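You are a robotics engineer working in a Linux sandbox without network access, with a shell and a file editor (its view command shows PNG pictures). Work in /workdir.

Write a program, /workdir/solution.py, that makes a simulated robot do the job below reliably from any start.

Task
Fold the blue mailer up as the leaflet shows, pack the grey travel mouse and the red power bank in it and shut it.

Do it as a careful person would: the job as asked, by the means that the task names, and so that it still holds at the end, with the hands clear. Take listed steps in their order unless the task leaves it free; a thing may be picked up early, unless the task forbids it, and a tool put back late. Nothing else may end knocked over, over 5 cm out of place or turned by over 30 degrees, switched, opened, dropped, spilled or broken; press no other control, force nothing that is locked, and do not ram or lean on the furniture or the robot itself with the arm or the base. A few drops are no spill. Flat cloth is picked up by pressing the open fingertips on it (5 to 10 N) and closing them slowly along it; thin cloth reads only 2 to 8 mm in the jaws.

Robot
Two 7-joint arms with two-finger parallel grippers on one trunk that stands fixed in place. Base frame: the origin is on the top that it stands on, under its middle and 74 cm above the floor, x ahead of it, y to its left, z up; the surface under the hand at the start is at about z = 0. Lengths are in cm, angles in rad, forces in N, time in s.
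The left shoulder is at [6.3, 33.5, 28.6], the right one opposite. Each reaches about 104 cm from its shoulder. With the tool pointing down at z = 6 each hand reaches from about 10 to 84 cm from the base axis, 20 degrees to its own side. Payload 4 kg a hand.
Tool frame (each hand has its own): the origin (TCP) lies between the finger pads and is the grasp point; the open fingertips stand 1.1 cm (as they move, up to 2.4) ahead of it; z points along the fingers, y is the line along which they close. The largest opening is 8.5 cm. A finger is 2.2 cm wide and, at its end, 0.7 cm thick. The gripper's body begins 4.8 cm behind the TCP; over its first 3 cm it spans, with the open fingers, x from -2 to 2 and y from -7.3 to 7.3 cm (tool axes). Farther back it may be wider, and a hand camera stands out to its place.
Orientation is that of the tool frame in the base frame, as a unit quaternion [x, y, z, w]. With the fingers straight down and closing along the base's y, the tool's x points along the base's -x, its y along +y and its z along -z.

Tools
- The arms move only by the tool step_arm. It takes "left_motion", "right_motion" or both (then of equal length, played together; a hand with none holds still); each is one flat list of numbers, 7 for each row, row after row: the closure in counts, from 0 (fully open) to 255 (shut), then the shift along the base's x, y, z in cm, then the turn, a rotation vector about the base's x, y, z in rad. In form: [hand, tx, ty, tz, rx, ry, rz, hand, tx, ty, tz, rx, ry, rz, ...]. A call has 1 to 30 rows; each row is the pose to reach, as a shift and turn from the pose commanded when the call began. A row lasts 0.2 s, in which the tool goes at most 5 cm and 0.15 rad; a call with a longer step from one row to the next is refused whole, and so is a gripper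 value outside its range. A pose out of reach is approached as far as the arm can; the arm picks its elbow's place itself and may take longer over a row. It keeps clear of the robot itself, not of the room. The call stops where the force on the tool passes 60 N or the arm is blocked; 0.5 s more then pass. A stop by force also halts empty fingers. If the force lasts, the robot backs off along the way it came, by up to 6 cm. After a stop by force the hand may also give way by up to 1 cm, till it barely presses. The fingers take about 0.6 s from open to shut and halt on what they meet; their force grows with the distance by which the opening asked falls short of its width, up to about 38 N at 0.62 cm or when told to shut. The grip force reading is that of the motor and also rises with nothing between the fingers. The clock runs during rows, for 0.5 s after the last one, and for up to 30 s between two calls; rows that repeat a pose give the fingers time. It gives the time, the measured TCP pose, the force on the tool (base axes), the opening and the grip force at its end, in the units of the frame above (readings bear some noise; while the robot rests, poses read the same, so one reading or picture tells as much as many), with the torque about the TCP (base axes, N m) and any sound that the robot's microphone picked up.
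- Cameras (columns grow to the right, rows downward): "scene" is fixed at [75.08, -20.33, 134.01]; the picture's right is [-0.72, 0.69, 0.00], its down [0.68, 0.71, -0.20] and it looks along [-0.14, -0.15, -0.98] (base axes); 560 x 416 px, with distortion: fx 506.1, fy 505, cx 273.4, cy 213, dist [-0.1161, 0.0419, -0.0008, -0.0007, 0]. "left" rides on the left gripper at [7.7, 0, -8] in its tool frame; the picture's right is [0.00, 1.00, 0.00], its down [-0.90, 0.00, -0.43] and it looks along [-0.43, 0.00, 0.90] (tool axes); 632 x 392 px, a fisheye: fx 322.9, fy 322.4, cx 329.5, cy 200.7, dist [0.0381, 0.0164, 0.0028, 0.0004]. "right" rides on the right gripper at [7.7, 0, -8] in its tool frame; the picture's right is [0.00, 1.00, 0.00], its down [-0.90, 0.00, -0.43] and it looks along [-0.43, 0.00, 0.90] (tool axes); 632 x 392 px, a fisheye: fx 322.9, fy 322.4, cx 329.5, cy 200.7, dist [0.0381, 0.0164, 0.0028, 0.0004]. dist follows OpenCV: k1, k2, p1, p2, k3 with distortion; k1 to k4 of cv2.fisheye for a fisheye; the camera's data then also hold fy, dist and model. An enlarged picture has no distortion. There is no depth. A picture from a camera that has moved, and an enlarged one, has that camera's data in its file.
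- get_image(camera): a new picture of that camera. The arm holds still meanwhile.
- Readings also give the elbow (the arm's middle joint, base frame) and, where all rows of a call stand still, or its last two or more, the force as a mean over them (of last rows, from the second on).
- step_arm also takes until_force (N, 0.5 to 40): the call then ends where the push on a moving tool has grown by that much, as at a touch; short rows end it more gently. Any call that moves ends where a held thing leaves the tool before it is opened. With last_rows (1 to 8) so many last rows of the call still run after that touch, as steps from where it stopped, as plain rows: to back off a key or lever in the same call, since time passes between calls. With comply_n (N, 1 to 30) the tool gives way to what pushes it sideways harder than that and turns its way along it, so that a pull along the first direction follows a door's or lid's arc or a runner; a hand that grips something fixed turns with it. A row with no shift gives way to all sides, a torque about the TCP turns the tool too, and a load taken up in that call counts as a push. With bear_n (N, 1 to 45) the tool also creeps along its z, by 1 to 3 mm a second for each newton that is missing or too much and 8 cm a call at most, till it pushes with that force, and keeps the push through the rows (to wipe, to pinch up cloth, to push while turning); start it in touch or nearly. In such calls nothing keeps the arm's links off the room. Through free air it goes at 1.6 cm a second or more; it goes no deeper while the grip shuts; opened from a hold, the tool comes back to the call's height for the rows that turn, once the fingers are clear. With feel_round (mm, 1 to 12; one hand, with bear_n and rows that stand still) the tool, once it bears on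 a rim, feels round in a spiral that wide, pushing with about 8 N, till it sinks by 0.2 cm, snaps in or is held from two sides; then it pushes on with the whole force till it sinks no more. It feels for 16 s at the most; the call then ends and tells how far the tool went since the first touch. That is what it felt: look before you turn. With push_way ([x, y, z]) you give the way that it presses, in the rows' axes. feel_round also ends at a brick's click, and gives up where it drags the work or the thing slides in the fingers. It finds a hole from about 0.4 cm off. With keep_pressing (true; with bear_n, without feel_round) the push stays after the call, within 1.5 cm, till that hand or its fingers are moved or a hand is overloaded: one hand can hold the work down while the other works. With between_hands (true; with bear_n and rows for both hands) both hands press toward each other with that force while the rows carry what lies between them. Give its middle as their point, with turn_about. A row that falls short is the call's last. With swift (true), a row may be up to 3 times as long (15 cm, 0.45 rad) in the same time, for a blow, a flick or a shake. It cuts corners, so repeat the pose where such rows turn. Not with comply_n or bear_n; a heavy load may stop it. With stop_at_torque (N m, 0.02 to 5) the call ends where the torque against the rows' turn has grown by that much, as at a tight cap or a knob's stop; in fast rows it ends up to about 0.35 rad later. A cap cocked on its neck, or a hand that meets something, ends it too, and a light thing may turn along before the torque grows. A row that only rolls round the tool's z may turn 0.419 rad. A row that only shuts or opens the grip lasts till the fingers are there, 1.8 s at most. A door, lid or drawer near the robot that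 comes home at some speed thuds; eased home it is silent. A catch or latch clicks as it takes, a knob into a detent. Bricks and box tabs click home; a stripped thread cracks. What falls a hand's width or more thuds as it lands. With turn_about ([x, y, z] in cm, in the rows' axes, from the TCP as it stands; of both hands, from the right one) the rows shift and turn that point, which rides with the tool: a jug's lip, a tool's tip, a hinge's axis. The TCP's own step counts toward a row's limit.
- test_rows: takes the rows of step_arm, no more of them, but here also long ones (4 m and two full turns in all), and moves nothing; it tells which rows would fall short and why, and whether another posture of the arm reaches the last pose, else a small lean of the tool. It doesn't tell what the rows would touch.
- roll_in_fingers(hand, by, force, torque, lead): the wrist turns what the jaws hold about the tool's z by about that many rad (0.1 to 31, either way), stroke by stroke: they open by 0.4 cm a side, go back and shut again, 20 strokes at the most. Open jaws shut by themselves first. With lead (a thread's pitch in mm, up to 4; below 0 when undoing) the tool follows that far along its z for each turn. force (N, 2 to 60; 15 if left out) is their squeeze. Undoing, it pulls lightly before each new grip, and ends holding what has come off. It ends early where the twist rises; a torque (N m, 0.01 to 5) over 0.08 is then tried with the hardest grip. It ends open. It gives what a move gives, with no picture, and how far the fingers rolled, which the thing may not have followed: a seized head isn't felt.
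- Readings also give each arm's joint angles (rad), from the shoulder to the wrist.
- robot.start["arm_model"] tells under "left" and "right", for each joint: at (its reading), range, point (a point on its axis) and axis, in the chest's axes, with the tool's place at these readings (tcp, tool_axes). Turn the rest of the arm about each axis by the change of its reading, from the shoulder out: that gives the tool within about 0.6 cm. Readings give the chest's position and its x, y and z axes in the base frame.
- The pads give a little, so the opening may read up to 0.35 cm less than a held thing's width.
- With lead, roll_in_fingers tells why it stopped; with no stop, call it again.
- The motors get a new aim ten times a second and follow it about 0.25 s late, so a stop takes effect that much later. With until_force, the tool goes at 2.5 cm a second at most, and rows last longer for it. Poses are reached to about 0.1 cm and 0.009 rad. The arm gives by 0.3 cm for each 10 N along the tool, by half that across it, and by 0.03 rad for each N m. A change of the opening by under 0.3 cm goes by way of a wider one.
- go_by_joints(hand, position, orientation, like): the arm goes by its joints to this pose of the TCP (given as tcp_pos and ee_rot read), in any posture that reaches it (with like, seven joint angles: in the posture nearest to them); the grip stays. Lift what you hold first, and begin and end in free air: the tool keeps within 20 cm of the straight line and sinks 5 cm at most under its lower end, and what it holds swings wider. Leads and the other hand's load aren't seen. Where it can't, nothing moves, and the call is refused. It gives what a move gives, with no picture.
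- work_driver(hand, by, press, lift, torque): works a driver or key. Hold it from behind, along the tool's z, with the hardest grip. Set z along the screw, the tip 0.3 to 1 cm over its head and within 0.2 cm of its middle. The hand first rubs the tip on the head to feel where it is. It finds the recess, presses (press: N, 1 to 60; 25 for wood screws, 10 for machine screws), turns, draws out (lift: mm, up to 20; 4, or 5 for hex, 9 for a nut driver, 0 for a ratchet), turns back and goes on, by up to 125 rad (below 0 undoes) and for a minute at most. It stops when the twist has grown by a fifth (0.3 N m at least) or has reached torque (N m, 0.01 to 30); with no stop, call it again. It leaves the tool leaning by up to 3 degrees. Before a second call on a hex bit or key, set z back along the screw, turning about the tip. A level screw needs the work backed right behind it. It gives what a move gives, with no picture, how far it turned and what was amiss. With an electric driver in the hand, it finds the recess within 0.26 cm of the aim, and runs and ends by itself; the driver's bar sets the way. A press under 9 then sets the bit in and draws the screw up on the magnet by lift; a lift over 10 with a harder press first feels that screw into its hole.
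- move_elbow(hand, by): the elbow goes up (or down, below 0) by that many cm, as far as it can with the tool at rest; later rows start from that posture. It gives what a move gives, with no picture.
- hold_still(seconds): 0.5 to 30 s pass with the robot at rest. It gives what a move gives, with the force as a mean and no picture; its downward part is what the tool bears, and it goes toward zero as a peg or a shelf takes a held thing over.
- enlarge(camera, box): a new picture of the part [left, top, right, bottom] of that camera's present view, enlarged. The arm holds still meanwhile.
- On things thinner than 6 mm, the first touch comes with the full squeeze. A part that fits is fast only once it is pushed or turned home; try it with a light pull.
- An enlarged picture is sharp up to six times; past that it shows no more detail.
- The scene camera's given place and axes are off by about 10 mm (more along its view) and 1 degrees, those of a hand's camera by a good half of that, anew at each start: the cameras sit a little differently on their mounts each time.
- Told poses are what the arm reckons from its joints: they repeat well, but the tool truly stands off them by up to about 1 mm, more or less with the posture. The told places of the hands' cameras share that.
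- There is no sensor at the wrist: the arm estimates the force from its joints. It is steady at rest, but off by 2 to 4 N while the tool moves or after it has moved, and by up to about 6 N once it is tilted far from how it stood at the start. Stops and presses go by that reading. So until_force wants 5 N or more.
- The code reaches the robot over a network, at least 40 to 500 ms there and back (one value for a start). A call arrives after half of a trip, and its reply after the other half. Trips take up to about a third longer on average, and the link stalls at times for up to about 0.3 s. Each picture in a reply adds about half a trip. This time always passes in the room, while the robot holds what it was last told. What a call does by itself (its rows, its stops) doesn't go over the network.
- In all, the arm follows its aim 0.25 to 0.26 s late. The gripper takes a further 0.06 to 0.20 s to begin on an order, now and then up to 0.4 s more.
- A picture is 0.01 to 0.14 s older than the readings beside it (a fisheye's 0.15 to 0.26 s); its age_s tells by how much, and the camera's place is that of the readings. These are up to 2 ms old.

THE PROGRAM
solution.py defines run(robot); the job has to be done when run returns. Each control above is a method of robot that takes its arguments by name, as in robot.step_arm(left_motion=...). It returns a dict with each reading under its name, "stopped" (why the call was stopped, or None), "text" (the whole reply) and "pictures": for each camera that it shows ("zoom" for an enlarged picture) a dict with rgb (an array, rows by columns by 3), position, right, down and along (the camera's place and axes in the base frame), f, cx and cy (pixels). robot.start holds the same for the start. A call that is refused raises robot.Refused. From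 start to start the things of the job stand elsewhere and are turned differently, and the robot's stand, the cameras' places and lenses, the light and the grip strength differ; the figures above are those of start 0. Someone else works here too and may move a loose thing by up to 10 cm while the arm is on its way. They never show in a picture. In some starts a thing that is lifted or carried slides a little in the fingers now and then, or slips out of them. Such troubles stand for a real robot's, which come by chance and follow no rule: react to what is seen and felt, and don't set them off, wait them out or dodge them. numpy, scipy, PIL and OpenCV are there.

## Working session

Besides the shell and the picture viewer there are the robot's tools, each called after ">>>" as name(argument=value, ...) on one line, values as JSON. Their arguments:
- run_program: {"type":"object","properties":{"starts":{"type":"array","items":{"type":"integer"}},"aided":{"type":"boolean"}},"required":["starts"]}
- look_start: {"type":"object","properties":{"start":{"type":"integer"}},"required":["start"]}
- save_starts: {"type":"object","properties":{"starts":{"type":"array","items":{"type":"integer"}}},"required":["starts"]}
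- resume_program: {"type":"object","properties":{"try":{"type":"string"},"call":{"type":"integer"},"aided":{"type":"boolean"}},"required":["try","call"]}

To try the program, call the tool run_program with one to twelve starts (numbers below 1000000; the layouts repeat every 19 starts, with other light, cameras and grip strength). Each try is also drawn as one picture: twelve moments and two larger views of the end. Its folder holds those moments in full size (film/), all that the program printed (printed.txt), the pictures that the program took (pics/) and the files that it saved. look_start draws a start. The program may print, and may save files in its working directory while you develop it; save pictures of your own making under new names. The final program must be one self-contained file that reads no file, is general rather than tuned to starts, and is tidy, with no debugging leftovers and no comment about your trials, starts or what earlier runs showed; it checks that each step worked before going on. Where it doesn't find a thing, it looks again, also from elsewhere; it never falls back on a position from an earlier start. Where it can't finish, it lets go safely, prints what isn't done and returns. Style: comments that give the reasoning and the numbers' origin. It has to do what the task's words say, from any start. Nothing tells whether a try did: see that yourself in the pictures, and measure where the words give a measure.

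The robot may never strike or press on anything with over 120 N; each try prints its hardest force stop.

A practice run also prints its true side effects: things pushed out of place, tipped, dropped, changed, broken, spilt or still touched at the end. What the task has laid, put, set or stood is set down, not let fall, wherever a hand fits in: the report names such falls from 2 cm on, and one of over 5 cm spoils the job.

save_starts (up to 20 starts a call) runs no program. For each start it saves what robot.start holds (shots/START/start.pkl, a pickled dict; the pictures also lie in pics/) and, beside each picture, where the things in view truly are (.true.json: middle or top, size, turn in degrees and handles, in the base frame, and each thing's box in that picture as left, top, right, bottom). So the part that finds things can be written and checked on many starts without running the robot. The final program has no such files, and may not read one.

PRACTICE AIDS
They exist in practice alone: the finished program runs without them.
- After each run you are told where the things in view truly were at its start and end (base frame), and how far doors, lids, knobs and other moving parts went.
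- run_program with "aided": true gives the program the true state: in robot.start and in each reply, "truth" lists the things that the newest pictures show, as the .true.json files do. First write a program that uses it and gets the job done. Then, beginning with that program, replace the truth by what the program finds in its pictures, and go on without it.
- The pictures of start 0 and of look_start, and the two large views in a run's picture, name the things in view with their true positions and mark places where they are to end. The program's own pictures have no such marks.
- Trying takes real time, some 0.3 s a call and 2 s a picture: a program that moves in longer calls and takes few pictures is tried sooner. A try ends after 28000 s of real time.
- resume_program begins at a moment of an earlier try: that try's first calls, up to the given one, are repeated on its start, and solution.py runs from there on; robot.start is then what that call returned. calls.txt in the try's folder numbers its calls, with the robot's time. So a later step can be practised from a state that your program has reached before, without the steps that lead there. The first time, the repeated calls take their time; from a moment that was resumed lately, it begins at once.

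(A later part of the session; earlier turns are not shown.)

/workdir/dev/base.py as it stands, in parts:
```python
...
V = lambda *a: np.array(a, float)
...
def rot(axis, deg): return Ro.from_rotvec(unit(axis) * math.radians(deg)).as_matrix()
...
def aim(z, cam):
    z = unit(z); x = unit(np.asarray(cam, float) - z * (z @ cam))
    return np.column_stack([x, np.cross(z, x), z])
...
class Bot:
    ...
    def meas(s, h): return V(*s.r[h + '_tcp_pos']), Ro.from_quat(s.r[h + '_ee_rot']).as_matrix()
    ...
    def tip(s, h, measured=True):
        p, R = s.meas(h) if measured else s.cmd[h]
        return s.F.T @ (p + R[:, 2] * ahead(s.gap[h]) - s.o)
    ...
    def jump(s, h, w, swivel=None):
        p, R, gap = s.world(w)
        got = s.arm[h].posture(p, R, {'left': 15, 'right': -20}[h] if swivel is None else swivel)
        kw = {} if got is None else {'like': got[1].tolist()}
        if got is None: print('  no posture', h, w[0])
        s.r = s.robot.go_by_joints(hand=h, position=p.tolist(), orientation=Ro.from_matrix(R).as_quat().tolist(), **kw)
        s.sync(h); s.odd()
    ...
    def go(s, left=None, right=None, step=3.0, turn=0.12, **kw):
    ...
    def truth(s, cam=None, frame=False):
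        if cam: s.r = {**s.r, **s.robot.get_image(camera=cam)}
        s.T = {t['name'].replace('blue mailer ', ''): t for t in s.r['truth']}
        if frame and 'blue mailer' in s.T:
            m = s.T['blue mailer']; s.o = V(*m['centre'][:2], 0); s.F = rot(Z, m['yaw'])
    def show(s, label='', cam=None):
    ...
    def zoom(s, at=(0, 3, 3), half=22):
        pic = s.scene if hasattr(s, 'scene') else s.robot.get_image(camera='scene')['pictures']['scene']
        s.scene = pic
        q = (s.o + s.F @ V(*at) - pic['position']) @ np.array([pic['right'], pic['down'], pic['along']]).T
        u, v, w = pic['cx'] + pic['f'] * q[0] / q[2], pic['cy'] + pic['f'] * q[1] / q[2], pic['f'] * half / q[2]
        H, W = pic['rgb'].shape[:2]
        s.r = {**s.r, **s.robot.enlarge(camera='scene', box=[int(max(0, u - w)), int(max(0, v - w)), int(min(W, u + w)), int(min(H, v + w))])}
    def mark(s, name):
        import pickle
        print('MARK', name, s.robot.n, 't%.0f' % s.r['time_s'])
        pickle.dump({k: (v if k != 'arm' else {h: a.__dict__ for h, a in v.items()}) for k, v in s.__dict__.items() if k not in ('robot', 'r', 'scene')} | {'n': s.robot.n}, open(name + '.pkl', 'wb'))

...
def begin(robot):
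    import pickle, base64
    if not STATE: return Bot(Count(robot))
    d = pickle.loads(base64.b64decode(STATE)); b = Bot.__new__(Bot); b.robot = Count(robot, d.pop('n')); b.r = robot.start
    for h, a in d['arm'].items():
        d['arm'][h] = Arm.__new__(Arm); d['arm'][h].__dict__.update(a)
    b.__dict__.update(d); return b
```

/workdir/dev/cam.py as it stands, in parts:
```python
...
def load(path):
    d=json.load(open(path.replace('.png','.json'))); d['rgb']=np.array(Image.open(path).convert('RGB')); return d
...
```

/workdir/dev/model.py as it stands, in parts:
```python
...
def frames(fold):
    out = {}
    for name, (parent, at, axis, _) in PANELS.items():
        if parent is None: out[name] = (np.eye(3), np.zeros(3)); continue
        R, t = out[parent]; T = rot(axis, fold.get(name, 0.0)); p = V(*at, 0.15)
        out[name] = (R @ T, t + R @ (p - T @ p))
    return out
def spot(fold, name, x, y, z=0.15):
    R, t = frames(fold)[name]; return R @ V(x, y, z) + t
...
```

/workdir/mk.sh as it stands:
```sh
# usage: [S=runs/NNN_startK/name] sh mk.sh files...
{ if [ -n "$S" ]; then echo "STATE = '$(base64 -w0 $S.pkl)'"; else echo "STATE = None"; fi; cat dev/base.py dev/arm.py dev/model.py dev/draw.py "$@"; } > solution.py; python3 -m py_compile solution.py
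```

```bash
cd /workdir && cat dev/arm.py dev/model.py dev/draw.py dev/st.py sn.py
```

```text
class Arm:
    """One arm's kinematics, from the model that the robot tells at the start."""
    def __init__(s, start, hand):
        m = start['arm_model'][hand]; s.hand = hand
        s.chest = V(*start['chest position'])
        s.at, s.lim = V(*m['at']), np.array(m['range'])
        s.point = np.array(m['point']) + s.chest
        s.axis = np.array([unit(a) for a in m['axis']])
        s.tcp = V(*m['tcp']) + s.chest
        s.R = Ro.from_matrix(np.array(m['tool_axes']).T).as_matrix()
    def fk(s, q):
        turns = Ro.from_rotvec(s.axis * (q - s.at)[:, None]).as_matrix()
        R, t, pts, axes = np.eye(3), np.zeros(3), [], []
        for p, a, T in zip(s.point, s.axis, turns):
            pts.append(R @ p + t); axes.append(R @ a)
            t = t + R @ (p - T @ p); R = R @ T
        return R @ s.tcp + t, R @ s.R, np.array(pts), np.array(axes)
    def swivel(s, pts):
        u = unit(pts[5] - pts[1]); up = unit(Z - u * u[2]); e = pts[3] - pts[1]
        return math.atan2(e @ np.cross(up, u), e @ up)
    def solve(s, p, R, swivel, q):
        q = np.array(q, float)
        for _ in range(60):
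            p0, R0, pts, axes = s.fk(q); sw = s.swivel(pts)
            e = np.r_[(p - p0) / 30, Ro.from_matrix(R @ R0.T).as_rotvec(), 0.3 * (math.radians(swivel) - sw)]
            if np.abs(e).max() < 1e-3: return q
            J = np.zeros((7, 7)); J[:3] = np.cross(axes, p0 - pts).T / 30; J[3:6] = axes.T
            for i in range(4):
                moved = pts.copy(); moved[i + 1:] += 1e-4 * np.cross(axes[i], pts[i + 1:] - pts[i])
                if i == 0: moved[1] = pts[1] + 1e-4 * np.cross(axes[0], pts[1] - pts[0])
                J[6, i] = 0.3 * (s.swivel(moved) - sw) / 1e-4
            d = J.T @ np.linalg.solve(J @ J.T + 1e-4 * np.eye(7), e)
            q += d * min(1, 0.4 / np.abs(d).max()); q[3] = max(q[3], 0.05)
        return None
    def posture(s, p, R, swivel=0):
        """Joint angles for a TCP pose, elbow up and swung to the arm's left by swivel degrees."""
        w = p - 31 * R[:, 2] - s.point[1]
        best = None
        for bend in (1.2, -0.6):
            q = V(0, 0.7, 0, 1.2, 0, bend, 0); q[0] = math.atan2(w[1], w[0]) * s.axis[0][2]
            q = s.solve(p, R, swivel, q)
            if q is None: continue
            q = (q + math.pi) % (2 * math.pi) - math.pi
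            flip = (q + V(0, 0, 0, 0, math.pi, -2 * q[5], math.pi) + math.pi) % (2 * math.pi) - math.pi
            for c in (q, flip):
                room = np.minimum(c - s.lim[:, 0], s.lim[:, 1] - c).min()
                if best is None or room > best[0] + 1e-3: best = (room, c)
            break
        return best
# name: (parent, point on the crease, its axis, outline on the flat blank)
def _panels():
    sym = lambda half: half + [(-x, y) for x, y in reversed(half)]
    P = {'floor': (None, None, None, sym([(9.84, -5.9), (9.84, 5.9)])),
         'front': ('floor', (0, -5.9), -X, sym([(0, -11.0), (0.7, -11.3), (1.05, -12.05), (9.5, -12.05), (9.5, -5.9)])[:-1]),
         'back': ('floor', (0, 5.9), X, sym([(9.5, 5.9), (9.5, 12.2)])),
         'lid': ('back', (0, 12.2), X, sym([(8.7, 12.2), (8.7, 23.4), (8.05, 23.4), (8.05, 23.67)])),
         'tuck': ('lid', (0, 23.67), X, sym([(8.05, 23.67), (8.05, 26.5), (7.85, 27.4), (7.35, 28.15), (6.6, 28.62), (5.75, 28.8)]))}
    ear = [(9.5, 6.2), (10.3, 6.05), (14.4, 6.05), (14.75, 6.4), (14.75, 10.25), (12.4, 11.6), (9.5, 11.85)]
    wing = [(8.7, 12.3), (10.3, 12.8), (11.7, 14.0), (12.8, 15.3), (13.8, 17.1), (13.8, 20.75), (8.7, 22.6)]
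    for s, n in ((1, 'right'), (-1, 'left')):
        side = lambda pts: [(s * x, y) for x, y in pts]
        strip = lambda x0, w0, x1, w1: side([(x0, -w0), (x1, -w1), (x1, w1), (x0, w0)])
        P[n + ' front ear'] = ('front', (s * 9.5, 0), -s * Y, side([(x, -y) for x, y in ear]))
        P[n + ' back ear'] = ('back', (s * 9.5, 0), -s * Y, side(ear))
        P[n + ' outer'] = ('floor', (s * 9.84, 0), -s * Y, strip(9.84, 6.0, 16.15, 6.0))
        P[n + ' top'] = (n + ' outer', (s * 16.15, 0), -s * Y, strip(16.15, 5.55, 16.82, 5.55))
        P[n + ' inner'] = (n + ' top', (s * 16.82, 0), -s * Y, strip(16.82, 5.55, 22.5, 5.25))
        P[n + ' wing'] = ('lid', (s * 8.7, 0), -s * Y, side(wing))
    return P
PANELS = _panels()
def frames(fold):
    out = {}
    for name, (parent, at, axis, _) in PANELS.items():
        if parent is None: out[name] = (np.eye(3), np.zeros(3)); continue
        R, t = out[parent]; T = rot(axis, fold.get(name, 0.0)); p = V(*at, 0.15)
        out[name] = (R @ T, t + R @ (p - T @ p))
    return out
def spot(fold, name, x, y, z=0.15):
    R, t = frames(fold)[name]; return R @ V(x, y, z) + t
TRUE = {'front': 'front wall', 'back': 'back wall', 'lid': 'lid', 'tuck': 'tuck flap'}
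for n in ('left', 'right'):
    TRUE.update({n + ' front ear': n + ' front ear', n + ' back ear': n + ' back ear', n + ' outer': n + ' outer wall', n + ' top': n + ' wall top', n + ' inner': n + ' inner wall', n + ' wing': n + ' lid wing'})
def hand_boxes(gap):
    """boxes (corner arrays) of the gripper in the tool frame"""
    a = ahead(gap); h = gap / 2; out = []
    def prism(pts, x0, x1): out.append(np.array([(x, y, z) for x in (x0, x1) for y, z in pts]))
    rect = lambda y0, y1, z0, z1: [(y0, z0), (y1, z0), (y1, z1), (y0, z1)]
    k = 6.1 + 1.2 * min(1, gap / 8.5); kz = -6.2 - 3 * gap / 8.5
    for s in (1, -1):
        prism(rect(s * h, s * (h + .7), a, a - 3.7), -1.1, 1.1)
        prism(rect(s * h, s * (h + 1.3), a - .7, a - 5), -1.0, 1.0)
        prism([(s * (h + .5), a - 4.2), (s * (h + 3.2), a - 4.3), (s * k, kz), (s * 3, -8.5)], -1.4, 1.4)
        prism([(s * h, a - 4.2), (s * (h + 1), a - 4.2), (s * 1.8, -8), (s * .7, -8)], -1.95, 1.95)
    prism([(-1.5, -4.8), (1.5, -4.8), (4.2, -8), (-4.2, -8)], -2, 2)
    prism(rect(-3.7, 3.7, -9.8, -35), -3.7, 3.7)
    prism(rect(-1.7, 1.7, -8.2, -12.3), -5.4, -3.3)
    prism(rect(-2, 2, -8.3, -12), 6, 9.6)
    prism(rect(-4, 4, -13.6, -16.5), 3.5, 7.7)
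    return out
def snap(b, label):
    """practice: side views of the true state"""
    b.truth(); m = b.T.get('blue mailer')
    b.fold_true = getattr(b, 'fold_true', {})
    for k, n in TRUE.items():
        if n in b.T: b.fold_true[k] = b.T[n]['now']
    fr = frames(b.fold_true)
    Rm, tm = np.eye(3), np.zeros(3)
    if m:
        src = [(0, 0, .15)]; dst = [m['centre']]
        for k, n in TRUE.items():
            if n in b.T and k in ('front', 'back', 'left outer', 'right outer'):
                src.append((*PANELS[k][1], .15)); dst.append(b.T[n]['pivot'])
        src = np.array(src, float); dst = (np.array(dst) - b.o) @ b.F
        if len(src) >= 3 and np.linalg.matrix_rank(src - src.mean(0), 0.1) == 2 and m['tilt'] > 0:
            Rm = Ro.align_vectors(dst - dst.mean(0), src - src.mean(0))[0].as_matrix()
        else: Rm = b.F.T @ rot(Z, m['yaw'])
        tm = dst.mean(0) - Rm @ src.mean(0)
    k = 11; im = np.full((300, 1320, 3), 255, np.uint8)
    views = [(lambda p: np.c_[260 + k * p[:, 0], 275 - k * p[:, 2]], 0, 520), (lambda p: np.c_[200 + k * p[:, 1], 275 - k * p[:, 2]], 520, 950), (lambda p: np.c_[185 + 7 * p[:, 0], 190 - 7 * p[:, 1]], 950, 1320)]
    for f, u0, u1 in views:
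        v = np.full((300, u1 - u0, 3), 255, np.uint8)
        if u0 < 900: cv2.line(v, (0, 275), (600, 275), (150, 150, 150))
        for h, col in (('left', (0, 150, 0)), ('right', (0, 0, 220))):
            p, R = b.meas(h)
            for box in hand_boxes(b.r[h + '_finger_gap']):
                q = f((box @ R.T + p - b.o) @ b.F)
                cv2.polylines(v, [cv2.convexHull((q * 16).astype(np.int32))], True, col, 1, cv2.LINE_AA, 4)
        for name, (_, _, _, pts) in PANELS.items():
            R, t = fr[name]; q = f((np.c_[pts, np.full(len(pts), .15)] @ R.T + t) @ Rm.T + tm)
            cv2.polylines(v, [(q * 16).astype(np.int32)], True, (200, 80, 0), 1, cv2.LINE_AA, 4)
        im[:, u0:u1] = v; im[:, u0] = 0
    cv2.putText(im, label, (5, 15), 0, .5, (0, 0, 0)); im[-1] = 0
    b.nsnap = getattr(b, 'nsnap', 0) + 1
    cv2.imwrite('snap_%03d_%s.png' % (b.nsnap, label.replace(' ', '_')), im)
def table(u, n): return V(n - u, n + u, 0) / 2 ** .5
def lean(sx, sy, cam):
    """tool leaning sx deg toward +x and sy deg toward +y"""
    return aim(rot(X, -sy) @ rot(Y, sx) @ -Z, cam)

def st_push(b):
    RR = aim(-Z, -Y)
    b.jump('right', ((0, 31, 12), RR, 8.5))
    b.go(right=[((0, 30.5, 2), RR, 8.5)])
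    b.go(right=[((0, 30.5, -0.05), RR, 8.5)], step=0.5)
    n = V(1, 1, 0) / 2 ** .5; o0 = b.o.copy()
    for k in (1, 2, 3):
        b.o = o0 + n * (25 - n @ o0) * k / 3; b.F = rot(Z, 147 - 4 * k)
        b.go(right=[((0, 29.9, -0.05), RR, 8.5)], step=1, turn=0.03)
    b.go(right=[((0, 31, 4), RR, 8.5)]); b.truth(frame=True); b.show('pushed')

def st_front(b):
    RR = lean(0, 30, -Y)
    b.go(right=[((3, 3.5, 4), RR, 8.5)])
    b.go(right=[((3, 3.5, 0.0), RR, 8.5)], step=0.5); b.show('press')
    W = lambda y, z, l: ((5, y, z), lean(42, -l, -X), 0)
    b.jump('left', W(-16, 12, 30), 10)
    b.go(left=[W(-15, -1.8, 42)])
    b.go(left=[W(-11.3, -2.2, 42)], step=1); b.show('under')
    b.go(left=[W(-11, 0, 42), W(-10.3, 1.5, 42), W(-9, 2.8, 42), W(-7, 3.8, 42)], step=0.7); b.show('f1')
    b.go(left=[W(-5, 3.9, 42), W(-3.3, 3.2, 42)], step=0.7); b.show('f2')
    b.go(left=[W(-5, 4, 42), W(-9, 4, 42), W(-13, 4, 42)], step=1.5); b.show('rel')
    b.go(right=[((3, 3.5, 15), RR, 8.5)], left=[W(-13, 15, 20)]); b.truth(frame=True)

def wall_grip(fold, x, lean_x, depth=2.8):
    """pose that pinches the front wall at x, tool in the wall's plane"""
    R, t = frames(fold)['front']
    return spot(fold, 'front', x, -12.05 + depth), aim(R @ rot(Z, lean_x) @ Y, R @ -X)

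def st_carry(b):
    fold = {'front': b.T['front wall']['now']}
    p, R = wall_grip(fold, 3.5, 25)
    b.go(left=[(p - 8 * R[:, 2], R, 4)], right=[((-20, 20, 25), lean(-10, 0, -Y), 8.5)])
    b.go(left=[(p, R, 4), (p, R, 0), (p, R, 0)]); b.show('pinch')
    T = rot(X, 8); up = (T @ (p - V(0, -5.9, 0)) + V(0, -5.9, 2.5), T @ R, 0)
    b.go(left=[up], step=1); b.show('lifted')
    b.o = table(-50, 19); b.F = rot(Z, 120)
    b.go(left=[up], step=1.5, turn=0.05); b.show('carried')
    b.grip = (p, R)

def run(robot):
    b = begin(robot); b.truth(frame=True); b.truth('scene')
    st_push(b); b.mark('pushed'); st_front(b); b.mark('front'); st_carry(b); b.mark('carried')
    b.zoom(half=35)
# python3 sn.py RUN label1 label2 ... (or numbers) -> pics/s.png ; stacks the side-view snapshots
import sys,glob,cv2,numpy as np
d=sorted(glob.glob('runs/%03d_*'%int(sys.argv[1])))[0]; fs=sorted(glob.glob(d+'/snap_*.png'))
sel=[f for f in fs if len(sys.argv)==2 or any(f.endswith('_'+a+'.png') or (a.isdigit() and 'snap_%03d'%int(a) in f) for a in sys.argv[2:])]
cv2.imwrite('pics/s.png',np.vstack([cv2.imread(f) for f in sel[-5:]])); print([f.split('/')[-1] for f in sel[-5:]])
```

View /workdir/start0/pics/000_scene.png

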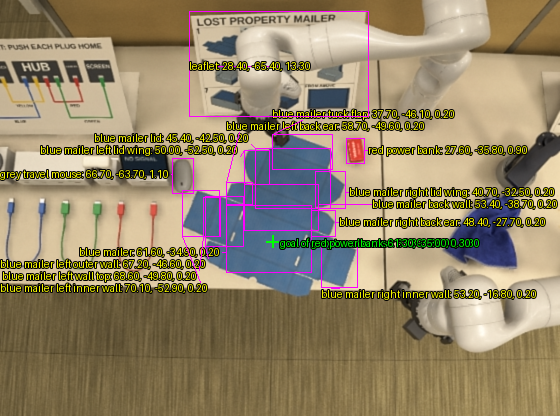

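```bash
cd /workdir && cat runs/018_start17/printed.txt && ls runs/018_start17 runs/018_start17/pics pics && python3 -c "
import json
d=json.load(open('shots/0/pics/000_scene.true.json'))
for t in (d if isinstance(d,list) else d['things']): print(t)
"
```

```text
pushed:  |M 0.0,0.0,0.2 y+0 t0 |L 14.2,-6.4,28.7 F-2,-1,0 g8.5 s-2 |R 1.0,31.6,4.0 F0,-0,0 g8.5 s-13
MARK pushed 8 t21
press:  |M 0.0,0.0,0.2 y+0 t0 |L 14.2,-6.4,28.7 F-0,-2,-1 g8.5 s-2 |R 3.1,3.5,0.8 F2,5,19 g8.5 s-22
under:  |M 0.0,0.0,0.2 y+0 t0 |L 5.1,-11.8,-2.3 F-3,-11,-1 g0.0 s23 |R 3.0,3.5,0.8 F2,4,19 g8.5 s-22
f1: bw=2 fw=77 |M 0.0,0.0,0.4 y+0 t2 |L 5.1,-7.5,3.6 F-2,-9,-4 g0.0 s25 |R 3.0,3.5,0.8 F2,5,21 g8.5 s-22
f2: bw=0 fw=135 |M 0.0,0.0,0.2 y+0 t0 |L 5.0,-4.0,3.3 F-5,-10,2 g0.0 s29 |R 3.0,3.5,0.8 F2,4,20 g8.5 s-22
rel: fw=68 |M 0.0,0.0,0.2 y+0 t0 |L 5.0,-13.0,4.0 F-2,-4,-0 g0.0 s20 |R 3.0,3.5,0.8 F2,4,19 g8.5 s-22
MARK front 17 t45
pinch:  |M -0.1,-0.1,0.2 y+0 t0 |L 3.5,-7.2,3.2 F-2,-1,1 g0.3 s-1 |R -19.9,20.1,24.9 F2,1,2 g8.5 s-34
lifted: fw=57 |M 0.1,-0.1,2.1 y+0 t4 |L 3.5,-7.6,5.4 F-1,-1,-1 g0.3 s1 |R -19.9,20.0,24.9 F1,1,2 g8.5 s-34
carried:  |M 0.0,-0.2,2.2 y+0 t4 |L 3.6,-7.7,5.5 F-1,-3,0 g0.3 s4 |R -30.7,5.8,24.9 F1,1,2 g8.5 s-34
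MARK carried 21 t54
pics:
grip.png
leaf.png
rect.png
s.png
sheet0.png
sheet1.png

runs/018_start17:
calls.txt
carried.pkl
film
film.png
front.pkl
pics
printed.txt
pushed.pkl
snap_001_pushed.png
snap_002_press.png
snap_003_under.png
snap_004_f1.png
snap_005_f2.png
snap_006_rel.png
snap_007_pinch.png
snap_008_lifted.png
snap_009_carried.png
solution.py

runs/018_start17/pics:
000_left.json
000_left.png
000_right.json
000_right.png
000_scene.json
000_scene.png
001_scene.json
001_scene.png
029_scene.json
029_scene.png
030_zoom.json
030_zoom.png
{'name': 'blue mailer', 'centre': [61.6, -34.9, 0.2], 'size': [19.6, 11.8, 0.3], 'yaw': 115.0, 'tilt': 0, 'foot_top_z': [0.0, 0.3], 'box': [226, 205, 311, 272]}
{'name': 'grey travel mouse', 'centre': [66.7, -63.7, 1.1], 'size': [5.4, 9.4, 2.2], 'yaw': -40.0, 'tilt': 0, 'foot_top_z': [0.0, 2.2], 'box': [172, 158, 193, 193]}
{'name': 'blue mailer inside', 'top': [61.3, -35.0, 0.3], 'size': [15.2, 9.1], 'yaw': 115.0}
{'name': 'red power bank', 'centre': [27.6, -35.8, 0.9], 'size': [6.6, 4.2, 1.8], 'yaw': -127.0, 'tilt': 0, 'foot_top_z': [0.0, 1.8], 'box': [346, 138, 364, 163]}
{'name': 'blue mailer left lid wing', 'centre': [50.0, -52.5, 0.2], 'handles': [[49.9, -55.1, 0.2]], 'moves': 'turns', 'axis': [-0.91, -0.42, 0.0], 'pivot': [49.2, -50.3, 0.2], 'now': 0.0, 'shut_open': [90.0, 0.0], 'box': [244, 150, 269, 184]}
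{'name': 'blue mailer lid', 'centre': [45.4, -42.5, 0.2], 'moves': 'turns', 'axis': [-0.42, 0.91, 0.0], 'pivot': [50.6, -40.0, 0.2], 'now': -0.0, 'shut_open': [90.0, 0.0], 'box': [255, 148, 330, 208]}
{'name': 'blue mailer left back ear', 'centre': [58.7, -49.6, 0.2], 'handles': [[59.9, -51.3, 0.2]], 'moves': 'turns', 'axis': [-0.91, -0.42, 0.0], 'pivot': [57.4, -47.3, 0.2], 'now': 0.0, 'shut_open': [90.0, 0.0], 'box': [226, 182, 252, 204]}
{'name': 'blue mailer tuck flap', 'centre': [37.7, -46.1, 0.2], 'handles': [[35.9, -46.9, 0.2]], 'moves': 'turns', 'axis': [-0.42, 0.91, 0.0], 'pivot': [40.2, -44.9, 0.2], 'now': -0.0, 'shut_open': [90.0, 0.0], 'box': [272, 134, 332, 169]}
{'name': 'leaflet', 'centre': [28.4, -65.4, 13.3], 'size': [42.0, 19.3, 26.5], 'yaw': 138.0, 'tilt': 0, 'foot_top_z': [0.0, 26.5], 'box': [189, 11, 368, 116]}
{'name': 'blue mailer back wall', 'centre': [53.4, -38.7, 0.2], 'moves': 'turns', 'axis': [-0.42, 0.91, 0.0], 'pivot': [56.3, -37.4, 0.2], 'now': -0.0, 'shut_open': [90.0, 0.0], 'box': [244, 184, 318, 230]}
{'name': 'blue mailer left outer wall', 'centre': [67.2, -46.6, 0.2], 'moves': 'turns', 'axis': [-0.91, -0.42, 0.0], 'pivot': [65.8, -43.8, 0.2], 'now': -0.0, 'shut_open': [90.0, 0.0], 'box': [205, 196, 243, 246]}
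{'name': 'blue mailer right lid wing', 'centre': [40.7, -32.5, 0.2], 'handles': [[38.6, -31.0, 0.2]], 'moves': 'turns', 'axis': [0.91, 0.42, 0.0], 'pivot': [41.9, -34.5, 0.2], 'now': 0.0, 'shut_open': [90.0, 0.0], 'box': [315, 171, 345, 208]}
{'name': 'blue mailer left wall top', 'centre': [68.6, -49.8, 0.2], 'moves': 'turns', 'axis': [-0.91, -0.42, 0.0], 'pivot': [68.5, -49.5, 0.2], 'now': 0.0, 'shut_open': [90.0, 0.0], 'box': [203, 197, 220, 236]}
{'name': 'blue mailer left inner wall', 'centre': [70.1, -52.9, 0.2], 'handles': [[71.1, -55.0, 0.2]], 'moves': 'turns', 'axis': [-0.91, -0.42, 0.0], 'pivot': [68.8, -50.1, 0.2], 'now': 0.0, 'shut_open': [90.0, 0.0], 'box': [182, 190, 219, 236]}
{'name': 'blue mailer right back ear', 'centre': [48.4, -27.7, 0.2], 'handles': [[47.9, -25.6, 0.2]], 'moves': 'turns', 'axis': [0.91, 0.42, 0.0], 'pivot': [49.4, -30.1, 0.2], 'now': 0.0, 'shut_open': [90.0, 0.0], 'box': [311, 210, 335, 236]}
{'name': 'blue mailer right inner wall', 'centre': [53.2, -16.8, 0.2], 'handles': [[52.2, -14.7, 0.2]], 'moves': 'turns', 'axis': [0.91, 0.42, 0.0], 'pivot': [54.5, -19.7, 0.2], 'now': 0.0, 'shut_open': [90.0, 0.0], 'box': [321, 241, 357, 287]}
```

View /workdir/pics/leaf.png

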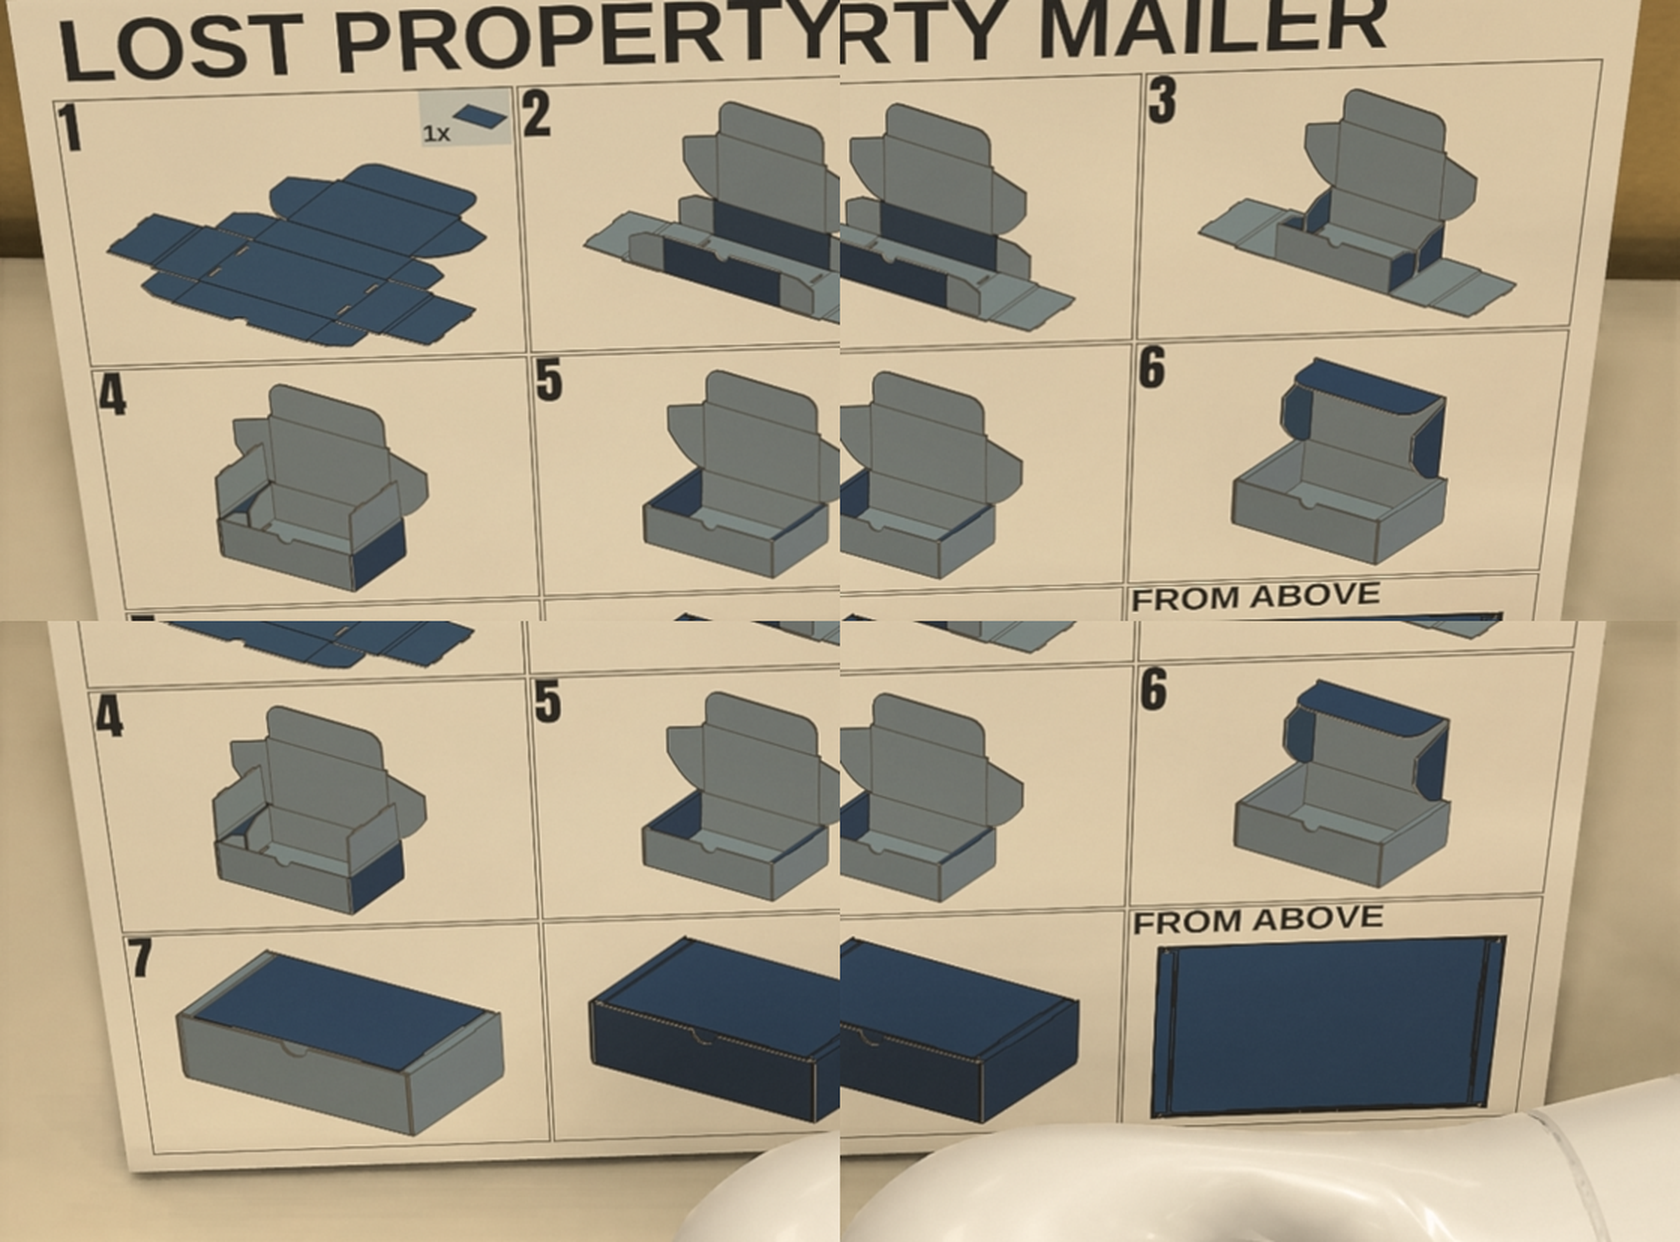

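View /workdir/runs/018_start17/pics/030_zoom.png

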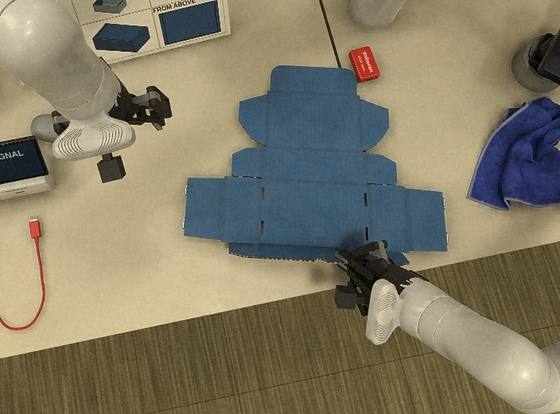

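```bash
cd /workdir && ls runs && cat runs/017_*/printed.txt | cut -c1-220; tail -30 runs/017_*/solution.py; python3 -c "
import json
d=json.load(open('shots/17/pics/000_scene.true.json'))
for t in (d if isinstance(d,list) else d['things']): print(t['name'], t.get('shut_open'), t.get('handles'))
"
```

```text
002_start0
003_start0
004_start17
005_start17
006_start17
007_start17
008_start17
009_start17
010_start17
011_start17
012_start17
013_start17
014_start17
015_start17
016_start17
017_start17
018_start17
over t92 fw=144 lfe=-19 rfe=-19 |M [-0.1, 0.2, 0.2] yaw+2 tilt0 | L 4.81,-2.75,3.18 F 3.0,-11.0,14.7 | R -0.11,4.51,0.82 F 0.8,4.1,13.5
release t96 fw=79 lfe=-8 rfe=-8 |M [-0.1, 0.2, 0.2] yaw+2 tilt0 | L 4.97,-13.52,1.59 F -0.5,-1.5,-0.4 | R -0.10,4.51,0.82 F 1.0,3.7,14.4
over t102 fw=150 lfe=-38 rfe=-38 |M [-0.1, 0.2, 0.2] yaw+2 tilt0 | L 4.80,-2.43,2.85 F 7.6,-8.6,24.0 | R -0.11,4.50,0.82 F 0.6,3.3,13.6
release t106 fw=85 lfe=-27 rfe=-27 |M [-0.1, 0.2, 0.2] yaw+2 tilt0 | L 4.95,-13.51,1.53 F -1.0,-2.4,0.7 | R -0.11,4.50,0.82 F 0.8,3.3,13.9
over t111 fw=160 lfe=-74 rfe=-72 |M [-0.1, 0.2, 0.2] yaw+2 tilt0 | L 4.84,-1.96,2.31 F 7.8,-8.0,22.3 | R -0.12,4.49,0.82 F 0.6,3.2,13.3
held t132 fw=160 lfe=-76 rfe=-72 |M [-0.1, 0.2, 0.2] yaw+2 tilt0 | L 4.80,-1.97,2.30 F 3.6,-6.9,22.5 | R -0.15,4.49,0.82 F 0.6,3.3,13.0
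release t136 fw=96 lfe=-43 rfe=-41 |M [-0.1, 0.2, 0.2] yaw+2 tilt0 | L 5.00,-13.52,1.55 F -1.8,-3.0,0.8 | R -0.16,4.48,0.84 F 0.1,3.5,13.6
over t142 fw=160 lfe=-76 rfe=-70 |M [-0.1, 0.2, 0.2] yaw+2 tilt0 | L 4.85,-2.17,2.26 F 7.5,-8.2,25.6 | R -0.16,4.48,0.84 F 0.3,3.1,12.7
release t146 fw=96 lfe=-43 rfe=-41 |M [-0.1, 0.2, 0.2] yaw+2 tilt0 | L 5.05,-13.55,1.56 F -4.0,-2.2,1.0 | R -0.16,4.47,0.84 F 0.6,3.0,13.3
MARK d 42
                J[6, i] = 0.3 * (s.swivel(moved) - sw) / 1e-4
            d = J.T @ np.linalg.solve(J @ J.T + 1e-4 * np.eye(7), e)
            q += d * min(1, 0.4 / np.abs(d).max()); q[3] = max(q[3], 0.05)
        return None
    def posture(s, p, R, swivel=0):
        """Joint angles for a TCP pose, elbow up and swung to the arm's left by swivel degrees."""
        w = p - 31 * R[:, 2] - s.point[1]
        best = None
        for bend in (1.2, -0.6):
            q = V(0, 0.7, 0, 1.2, 0, bend, 0); q[0] = math.atan2(w[1], w[0]) * s.axis[0][2]
            q = s.solve(p, R, swivel, q)
            if q is None: continue
            q = (q + math.pi) % (2 * math.pi) - math.pi
            flip = (q + V(0, 0, 0, 0, math.pi, -2 * q[5], math.pi) + math.pi) % (2 * math.pi) - math.pi
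            for c in (q, flip):
                room = np.minimum(c - s.lim[:, 0], s.lim[:, 1] - c).min()
                if best is None or room > best[0] + 1e-3: best = (room, c)
            break
        return best
def run(robot):
    b = begin(robot)
    x = 5.0
    def W(y, z, lean):
        R = rot(X, lean) @ rot(Y, 42); return (V(x, y, z) - R @ V(0, 0.7, 0), aim(R @ -Z, -X), 0)
    for k, zz in enumerate((2.0, 1.0, 1.0, 0.6)):
        b.go(left=[W(-12, 3, 42), W(-9, 3, 42), W(-6.2, 4.5, 42), W(-4, 4.5, 35), W(-2, 3.5, 25)], step=1)
        b.go(left=[W(-1.3, zz + 0.5, 15), W(-1.3, zz, 15)], step=0.5); b.show('over')
        if k == 2: b.r = b.robot.hold_still(seconds=20); b.show('held')
        b.go(left=[W(-2, 3.5, 25), W(-5, 5, 42), W(-9, 4, 42), W(-13, 2, 42)], step=1); b.show('release')
    b.zoom(); b.mark('d')
blue mailer None None
grey travel mouse None None
blue mailer inside None None
red power bank None None
leaflet None None
blue mailer right front ear [90.0, 0.0] [[42.4, -16.5, 0.2]]
blue mailer left lid wing [90.0, 0.0] [[50.4, -54.7, 0.2]]
blue mailer front wall [90.0, 0.0] None
blue mailer tuck flap [90.0, 0.0] [[34.2, -55.3, 0.2]]
blue mailer lid [90.0, 0.0] None
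blue mailer left back ear [90.0, 0.0] [[57.0, -46.2, 0.2]]
blue mailer right outer wall [90.0, 0.0] None
blue mailer right wall top [90.0, 0.0] None
blue mailer right inner wall [90.0, 0.0] [[31.0, -19.3, 0.2]]
blue mailer back wall [90.0, 0.0] None
blue mailer left front ear [90.0, 0.0] [[66.2, -31.9, 0.2]]
```

```bash
cd /workdir
cat > dev/st.py <<'EOF'
def table(u, n): return V(n - u, n + u, 0) / 2 ** .5
def lean(sx, sy, cam):
    """tool leaning sx deg toward +x and sy deg toward +y"""
    return aim(rot(X, -sy) @ rot(Y, sx) @ -Z, cam)
def tilt(deg, toward, cam):
    """tool leaning deg from upright toward the bearing `toward` (0 = +x, 90 = +y)"""
    return aim(rot(Z, toward) @ rot(Y, deg) @ -Z, cam)
def behind(fold, name, x, y, R):
    """tip place at which the shut fingers touch the outer face of a panel at (x, y) of the flat blank"""
    n = frames(fold)[name][0][:, 2]
    return spot(fold, name, x, y) - n * (0.15 + 1.1 * abs(n @ R[:, 0]) + 0.7 * abs(n @ R[:, 1]))
def push_way(name, x, y, R, angle): return (behind({name: angle}, name, x, y, R), R, 0)
def felt_angle(b, h, name, x, y, near):
    R = b.F.T @ b.meas(h)[1]; p = b.tip(h)
    gap = lambda a: abs((behind({name: a}, name, x, y, R) - p) @ frames({name: a})[name][0][:, 2])
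    return min(np.arange(near - 40, near + 20, 0.5), key=gap)
def crease(b, h, name, x, y, R, angle):
    ask = angle
    for _ in range(4):
        b.go(**{h: [push_way(name, x, y, R, ask)]}, step=0.5)
        short = angle - felt_angle(b, h, name, x, y, angle); b.show('crease %.0f' % (angle - short))
        if short < 1.5: break
        ask += min(short * 1.5, 8)

def st_push(b):
    RR = aim(-Z, -Y)
    b.jump('right', ((0, 31, 12), RR, 8.5))
    b.go(right=[((0, 30.5, 2), RR, 8.5)])
    b.go(right=[((0, 30.5, -0.05), RR, 8.5)], step=0.5)
    n = V(1, 1, 0) / 2 ** .5; o0 = b.o.copy()
    for k in (1, 2, 3):
        b.o = o0 + n * (25 - n @ o0) * k / 3; b.F = rot(Z, 147 - 4 * k)
        b.go(right=[((0, 29.9, -0.05), RR, 8.5)], step=1, turn=0.03)
    b.go(right=[((0, 31, 4), RR, 8.5)]); b.truth(frame=True); b.show('pushed')

def st_front(b):
    RR = lean(0, 30, -Y)
    b.go(right=[((3, 3.5, 4), RR, 8.5)])
    b.go(right=[((3, 3.5, -0.2), RR, 8.5)], step=0.5); b.show('press')
    W = lambda y, z, l: ((5, y, z), lean(42, -l, -X), 0)
    b.jump('left', W(-17, 12, 30), 10)
    b.go(left=[W(-16, -3, 42)])
    b.go(left=[W(-11.3, -2.9, 42)], step=1); b.show('under')
    b.go(left=[W(-11, 0, 42), W(-10.3, 1.5, 42), W(-9, 2.8, 42), W(-7, 3.8, 42)], step=0.7)
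    RL = lean(42, -30, -X)
    b.go(left=[push_way('front', 5, -10.6, RL, a) for a in (100, 120, 140)], step=0.7); b.show('f2')
    crease(b, 'left', 'front', 5, -10.6, RL, 149)
    b.go(left=[push_way('front', 5, -10.6, RL, a) for a in (140, 120, 100, 80, 60)] + [W(-13, 4, 42)], step=1.5); b.show('rel')
    b.go(right=[((3, 3.5, 15), RR, 8.5)], left=[W(-13, 15, 20)]); b.truth(frame=True)

def wall_grip(fold, x, lean_x, depth=2.8):
    """pose that pinches the front wall at x, tool in the wall's plane"""
    R, t = frames(fold)['front']
    return spot(fold, 'front', x, -12.05 + depth), aim(R @ rot(Z, lean_x) @ Y, R @ -X)

def st_carry(b):
    fold = {'front': b.T['front wall']['now']}
    p, R = wall_grip(fold, 3.5, 25)
    b.go(left=[(p - 8 * R[:, 2], R, 4)], right=[((-20, 20, 25), lean(-10, 0, -Y), 8.5)])
    b.go(left=[(p, R, 4), (p, R, 0), (p, R, 0)]); b.show('pinch')
    T = rot(X, 16); up = (T @ (p - V(0, -5.9, 0)) + V(0, -5.9, 2.5), T @ R, 0)
    b.go(left=[up], step=1); b.show('lifted')
    b.o = table(-47, 19); b.F = rot(Z, 110)
    b.go(left=[up], step=1.5, turn=0.05); b.show('carried')
    b.grip = (p, R)

def st_back1(b):
    RR = tilt(50, 180, Y)
    b.jump('right', ((-15, 25, 15), RR, 0))
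    b.go(right=[((-15, 25, 15), RR, 0), ((-11, 25.5, 2), RR, 0), ((-6, 25.5, 2), RR, 0)]); b.show('under')
    p, R = b.grip
    b.go(left=[(p, R, 0)], step=0.7); b.show('down')
    b.go(left=[(p, R, 4), (p - 8 * R[:, 2], R, 4)]); b.truth(frame=True)
    RL = lean(0, -12, -Y)
    b.go(left=[((0, -2.5, 9), RL, 8.5), ((0, -2.5, 2), RL, 8.5)])
    b.go(left=[((0, -2.5, -0.3), RL, 8.5)], step=0.5); b.show('hold')
EOF
cat > dev/e19.py <<'EOF'
def run(robot):
    b = begin(robot); b.truth(frame=True); b.truth('scene')
    st_push(b); b.mark('pushed'); st_front(b); b.mark('front'); st_carry(b); b.mark('carried')
    st_back1(b); b.mark('hold')
    b.zoom(half=35)
EOF
sh mk.sh dev/st.py dev/e19.py
```

```text
(no output)
```

>>> run_program(starts=[17], aided=true)

```text
start 17: the program ran to its end; ended at 81 s after 33 calls; force stops 0; side effects: lost box is still touched; picture: runs/019_start17/film.png
truly, at the start (base frame, cm): blue mailer middle [49.7, -31.3, 0.2], turned 147.0 degrees; grey travel mouse middle [61.4, -70.6, 1.1], turned 25.0 degrees; blue mailer inside top [49.4, -31.7, 0.3], turned 147.0 degrees; red power bank middle [27.0, -33.6, 0.9], turned 0.0 degrees; leaflet middle [36.2, -74.2, 13.3], turned 137.0 degrees; blue mailer right front ear middle [44.3, -17.3, 0.2], turned to -0.0 degrees (shut 90.0, open 0.0); blue mailer left lid wing middle [49.2, -52.5, 0.2], turned to 0.0 degrees (shut 90.0, open 0.0); blue mailer front wall middle [54.6, -23.8, 0.2], turned to 0.0 degrees (shut 90.0, open 0.0); blue mailer tuck flap middle [35.3, -53.6, 0.2], turned to -0.0 degrees (shut 90.0, open 0.0); blue mailer lid middle [39.9, -46.4, 0.2], turned to -0.0 degrees (shut 90.0, open 0.0); blue mailer left back ear middle [55.0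, -45.4, 0.2], turned to 0.0 degrees (shut 90.0, open 0.0); blue mailer right outer wall middle [38.7, -24.3, 0.2], turned to -0.0 degrees (shut 90.0, open 0.0); blue mailer right wall top middle [35.8, -22.4, 0.2], turned to 0.0 degrees (shut 90.0, open 0.0); blue mailer right inner wall middle [32.9, -20.6, 0.2], turned to 0.0 degrees (shut 90.0, open 0.0); blue mailer back wall middle [44.8, -39.0, 0.2], turned to -0.0 degrees (shut 90.0, open 0.0); blue mailer left front ear middle [64.7, -30.4, 0.2], turned to -0.0 degrees (shut 90.0, open 0.0)
truly, at the end (base frame, cm): blue mailer middle [46.7, -19.8, 0.2], turned 110.0 degrees; grey travel mouse middle [61.4, -70.6, 1.1], turned 25.0 degrees; blue mailer inside top [46.3, -20.0, 0.3], turned 110.0 degrees; red power bank middle [16.3, -31.9, 0.9], turned 20.0 degrees; blue mailer front wall middle [52.6, -17.6, 3.3], turned to 82.9 degrees (shut 90.0, open 0.0); blue mailer tuck flap middle [21.8, -28.9, 0.2], turned to -0.1 degrees (shut 90.0, open 0.0); blue mailer left lid wing middle [33.6, -36.4, 0.2], turned to 0.1 degrees (shut 90.0, open 0.0); blue mailer lid middle [29.8, -26.0, 0.2], turned to 0.0 degrees (shut 90.0, open 0.0); blue mailer back wall middle [38.2, -22.9, 0.2], turned to -0.0 degrees (shut 90.0, open 0.0); blue mailer left front ear middle [57.3, -28.8, 3.1], turned to -13.0 degrees (shut 90.0, open 0.0); blue mailer right front ear middle [49.0, -6.1, 3.1], turned to -13.0 degrees (shut 90.0, open 0.0); blue mailer left outer wall middle [51.2, -32.0, 0.2], turned to 0.1 degrees (shut 90.0, open 0.0); blue mailer right outer wall middle [42.2, -7.6, 0.2], turned to 0.1 degrees (shut 90.0, open 0.0); blue mailer left wall top middle [52.4, -35.3, 0.2], turned to 0.0 degrees (shut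 90.0, open 0.0); blue mailer left back ear middle [42.5, -34.3, 0.2], turned to 0.1 degrees (shut 90.0, open 0.0); blue mailer right wall top middle [41.0, -4.3, 0.2], turned to 0.0 degrees (shut 90.0, open 0.0)
truly, parts that move: blue mailer right front ear turns from 90 (shut) to 0 (open) degrees: -0 at the start, -31.1 to -0 on the way, -13 at the end; blue mailer left lid wing turns from 90 (shut) to 0 (open) degrees: 0 at the start, 0 to 0.1 on the way, 0.1 at the end; blue mailer front wall turns from 90 (shut) to 0 (open) degrees: 0 at the start, 0 to 148.2 on the way, 82.9 at the end; blue mailer tuck flap turns from 90 (shut) to 0 (open) degrees: -0 at the start, -0.1 to -0 on the way, -0.1 at the end; blue mailer lid turns from 90 (shut) to 0 (open) degrees: -0 at the start, -0.1 to 0.1 on the way, 0 at the end; blue mailer left back ear turns from 90 (shut) to 0 (open) degrees: 0 at the start, 0 to 0.1 on the way, 0.1 at the end; blue mailer right outer wall turns from 90 (shut) to 0 (open) degrees: -0 at the start, -0 to 1.2 on the way, 0.1 at the end; blue mailer right wall top turns from 90 (shut) to 0 (open) degrees: 0 at the start, 0 to 0 on the way, 0 at the end
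pushed:  |M 0.0,0.0,0.2 y+0 t0 |L 14.1,-6.4,28.7 F-1,-1,0 g8.5 s-2 |R 0.8,31.6,4.0 F1,0,1 g8.5 s-13
MARK pushed 8 t21
press:  |M 0.0,0.0,0.2 y+0 t0 |L 14.1,-6.4,28.7 F-1,-3,-1 g8.5 s-2 |R 3.0,3.5,0.8 F3,5,23 g8.5 s-22
under:  |M 0.0,0.0,0.2 y+0 t0 |L 5.0,-11.9,-2.9 F-4,-8,0 g0.0 s25 |R 3.0,3.5,0.8 F3,6,22 g8.5 s-22
f2: fw=134 |M -0.1,-0.1,0.2 y+0 t0 |L 5.0,-3.5,4.0 F-4,-7,1 g0.0 s27 |R 3.0,3.5,0.8 F3,5,23 g8.5 s-22
crease 140: fw=138 lfe=-6 rfe=-6 |M -0.1,-0.1,0.2 y+0 t0 |L 4.9,-3.2,3.7 F-1,-11,4 g0.0 s26 |R 3.0,3.5,0.8 F2,5,22 g8.5 s-22
crease 144: fw=143 lfe=-16 rfe=-16 |M -0.1,-0.1,0.2 y+0 t0 |L 4.9,-2.9,3.5 F2,-12,10 g0.0 s25 |R 3.0,3.5,0.8 F2,5,22 g8.5 s-22
crease 148: fw=146 lfe=-26 rfe=-26 |M -0.1,-0.1,0.2 y+0 t0 |L 4.9,-2.8,3.3 F4,-15,14 g0.0 s24 |R 3.0,3.5,0.8 F2,5,22 g8.5 s-22
crease 149: fw=148 lfe=-31 rfe=-31 |M -0.1,-0.1,0.2 y+0 t0 |L 4.9,-2.7,3.1 F5,-13,16 g0.0 s24 |R 3.0,3.5,0.8 F2,5,22 g8.5 s-22
rel: fw=83 lfe=-13 rfe=-13 |M -0.1,-0.1,0.2 y+0 t0 |L 5.0,-13.0,4.0 F-0,-2,-1 g0.0 s20 |R 3.0,3.5,0.8 F2,5,23 g8.5 s-22
MARK front 21 t50
pinch:  |M -0.1,-0.1,0.2 y+0 t0 |L 3.5,-6.4,3.4 F0,-2,-2 g0.3 s-11 |R -19.9,20.1,24.9 F0,0,1 g8.5 s-35
lifted: fw=63 |M 0.0,-0.1,2.2 y+0 t4 |L 3.4,-7.3,5.6 F-1,-3,-1 g0.3 s-3 |R -19.9,20.0,24.9 F1,-0,0 g8.5 s-35
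carried:  |M 0.1,-0.1,2.2 y+0 t4 |L 3.5,-7.2,5.7 F-3,-4,-1 g0.3 s3 |R -33.8,-0.8,24.9 F0,-0,0 g8.5 s-35
MARK carried 25 t59
under:  |M 0.0,-0.2,2.2 y+0 t4 |L 3.5,-7.3,5.7 F-0,-3,-2 g0.3 s3 |R -5.9,25.6,2.0 F-1,3,1 g0.0 s-20
down: fw=83 |M -0.0,-0.0,0.2 y+0 t0 |L 3.5,-6.4,3.5 F0,-5,0 g0.3 s0 |R -6.0,25.6,2.0 F-1,3,-0 g0.0 s-20
hold:  |M 0.0,0.0,0.2 y+0 t0 |L -0.1,-2.6,0.5 F3,-0,13 g8.5 s-28 |R -6.0,25.6,2.0 F0,2,-1 g0.0 s-20
MARK hold 31 t80
```

```bash
cd /workdir && cat > dev/e20.py <<'EOF'
def run(robot):
    b = begin(robot); p, R = b.grip
    for ang, h in ((16, 6), (25, 6), (32, 6), (40, 6), (25, 6), (0, 3), (0, 0)):
        T = rot(X, ang); up = (T @ (p - V(0, -5.9, 0)) + V(0, -5.9, h), T @ R, 0)
        b.go(left=[up], step=1); b.truth('scene'); b.show('lift %d %d' % (ang, h))
        print({k: t['centre'][2] for k, t in b.T.items() if k in ('tuck flap', 'lid', 'back wall', 'left inner wall', 'right inner wall', 'left outer wall')}, {k: t['now'] for k, t in b.T.items() if k in ('lid', 'back wall', 'left outer wall')})
EOF
S=runs/019_start17/carried sh mk.sh dev/st.py dev/e20.py
```

```text
(no output)
```

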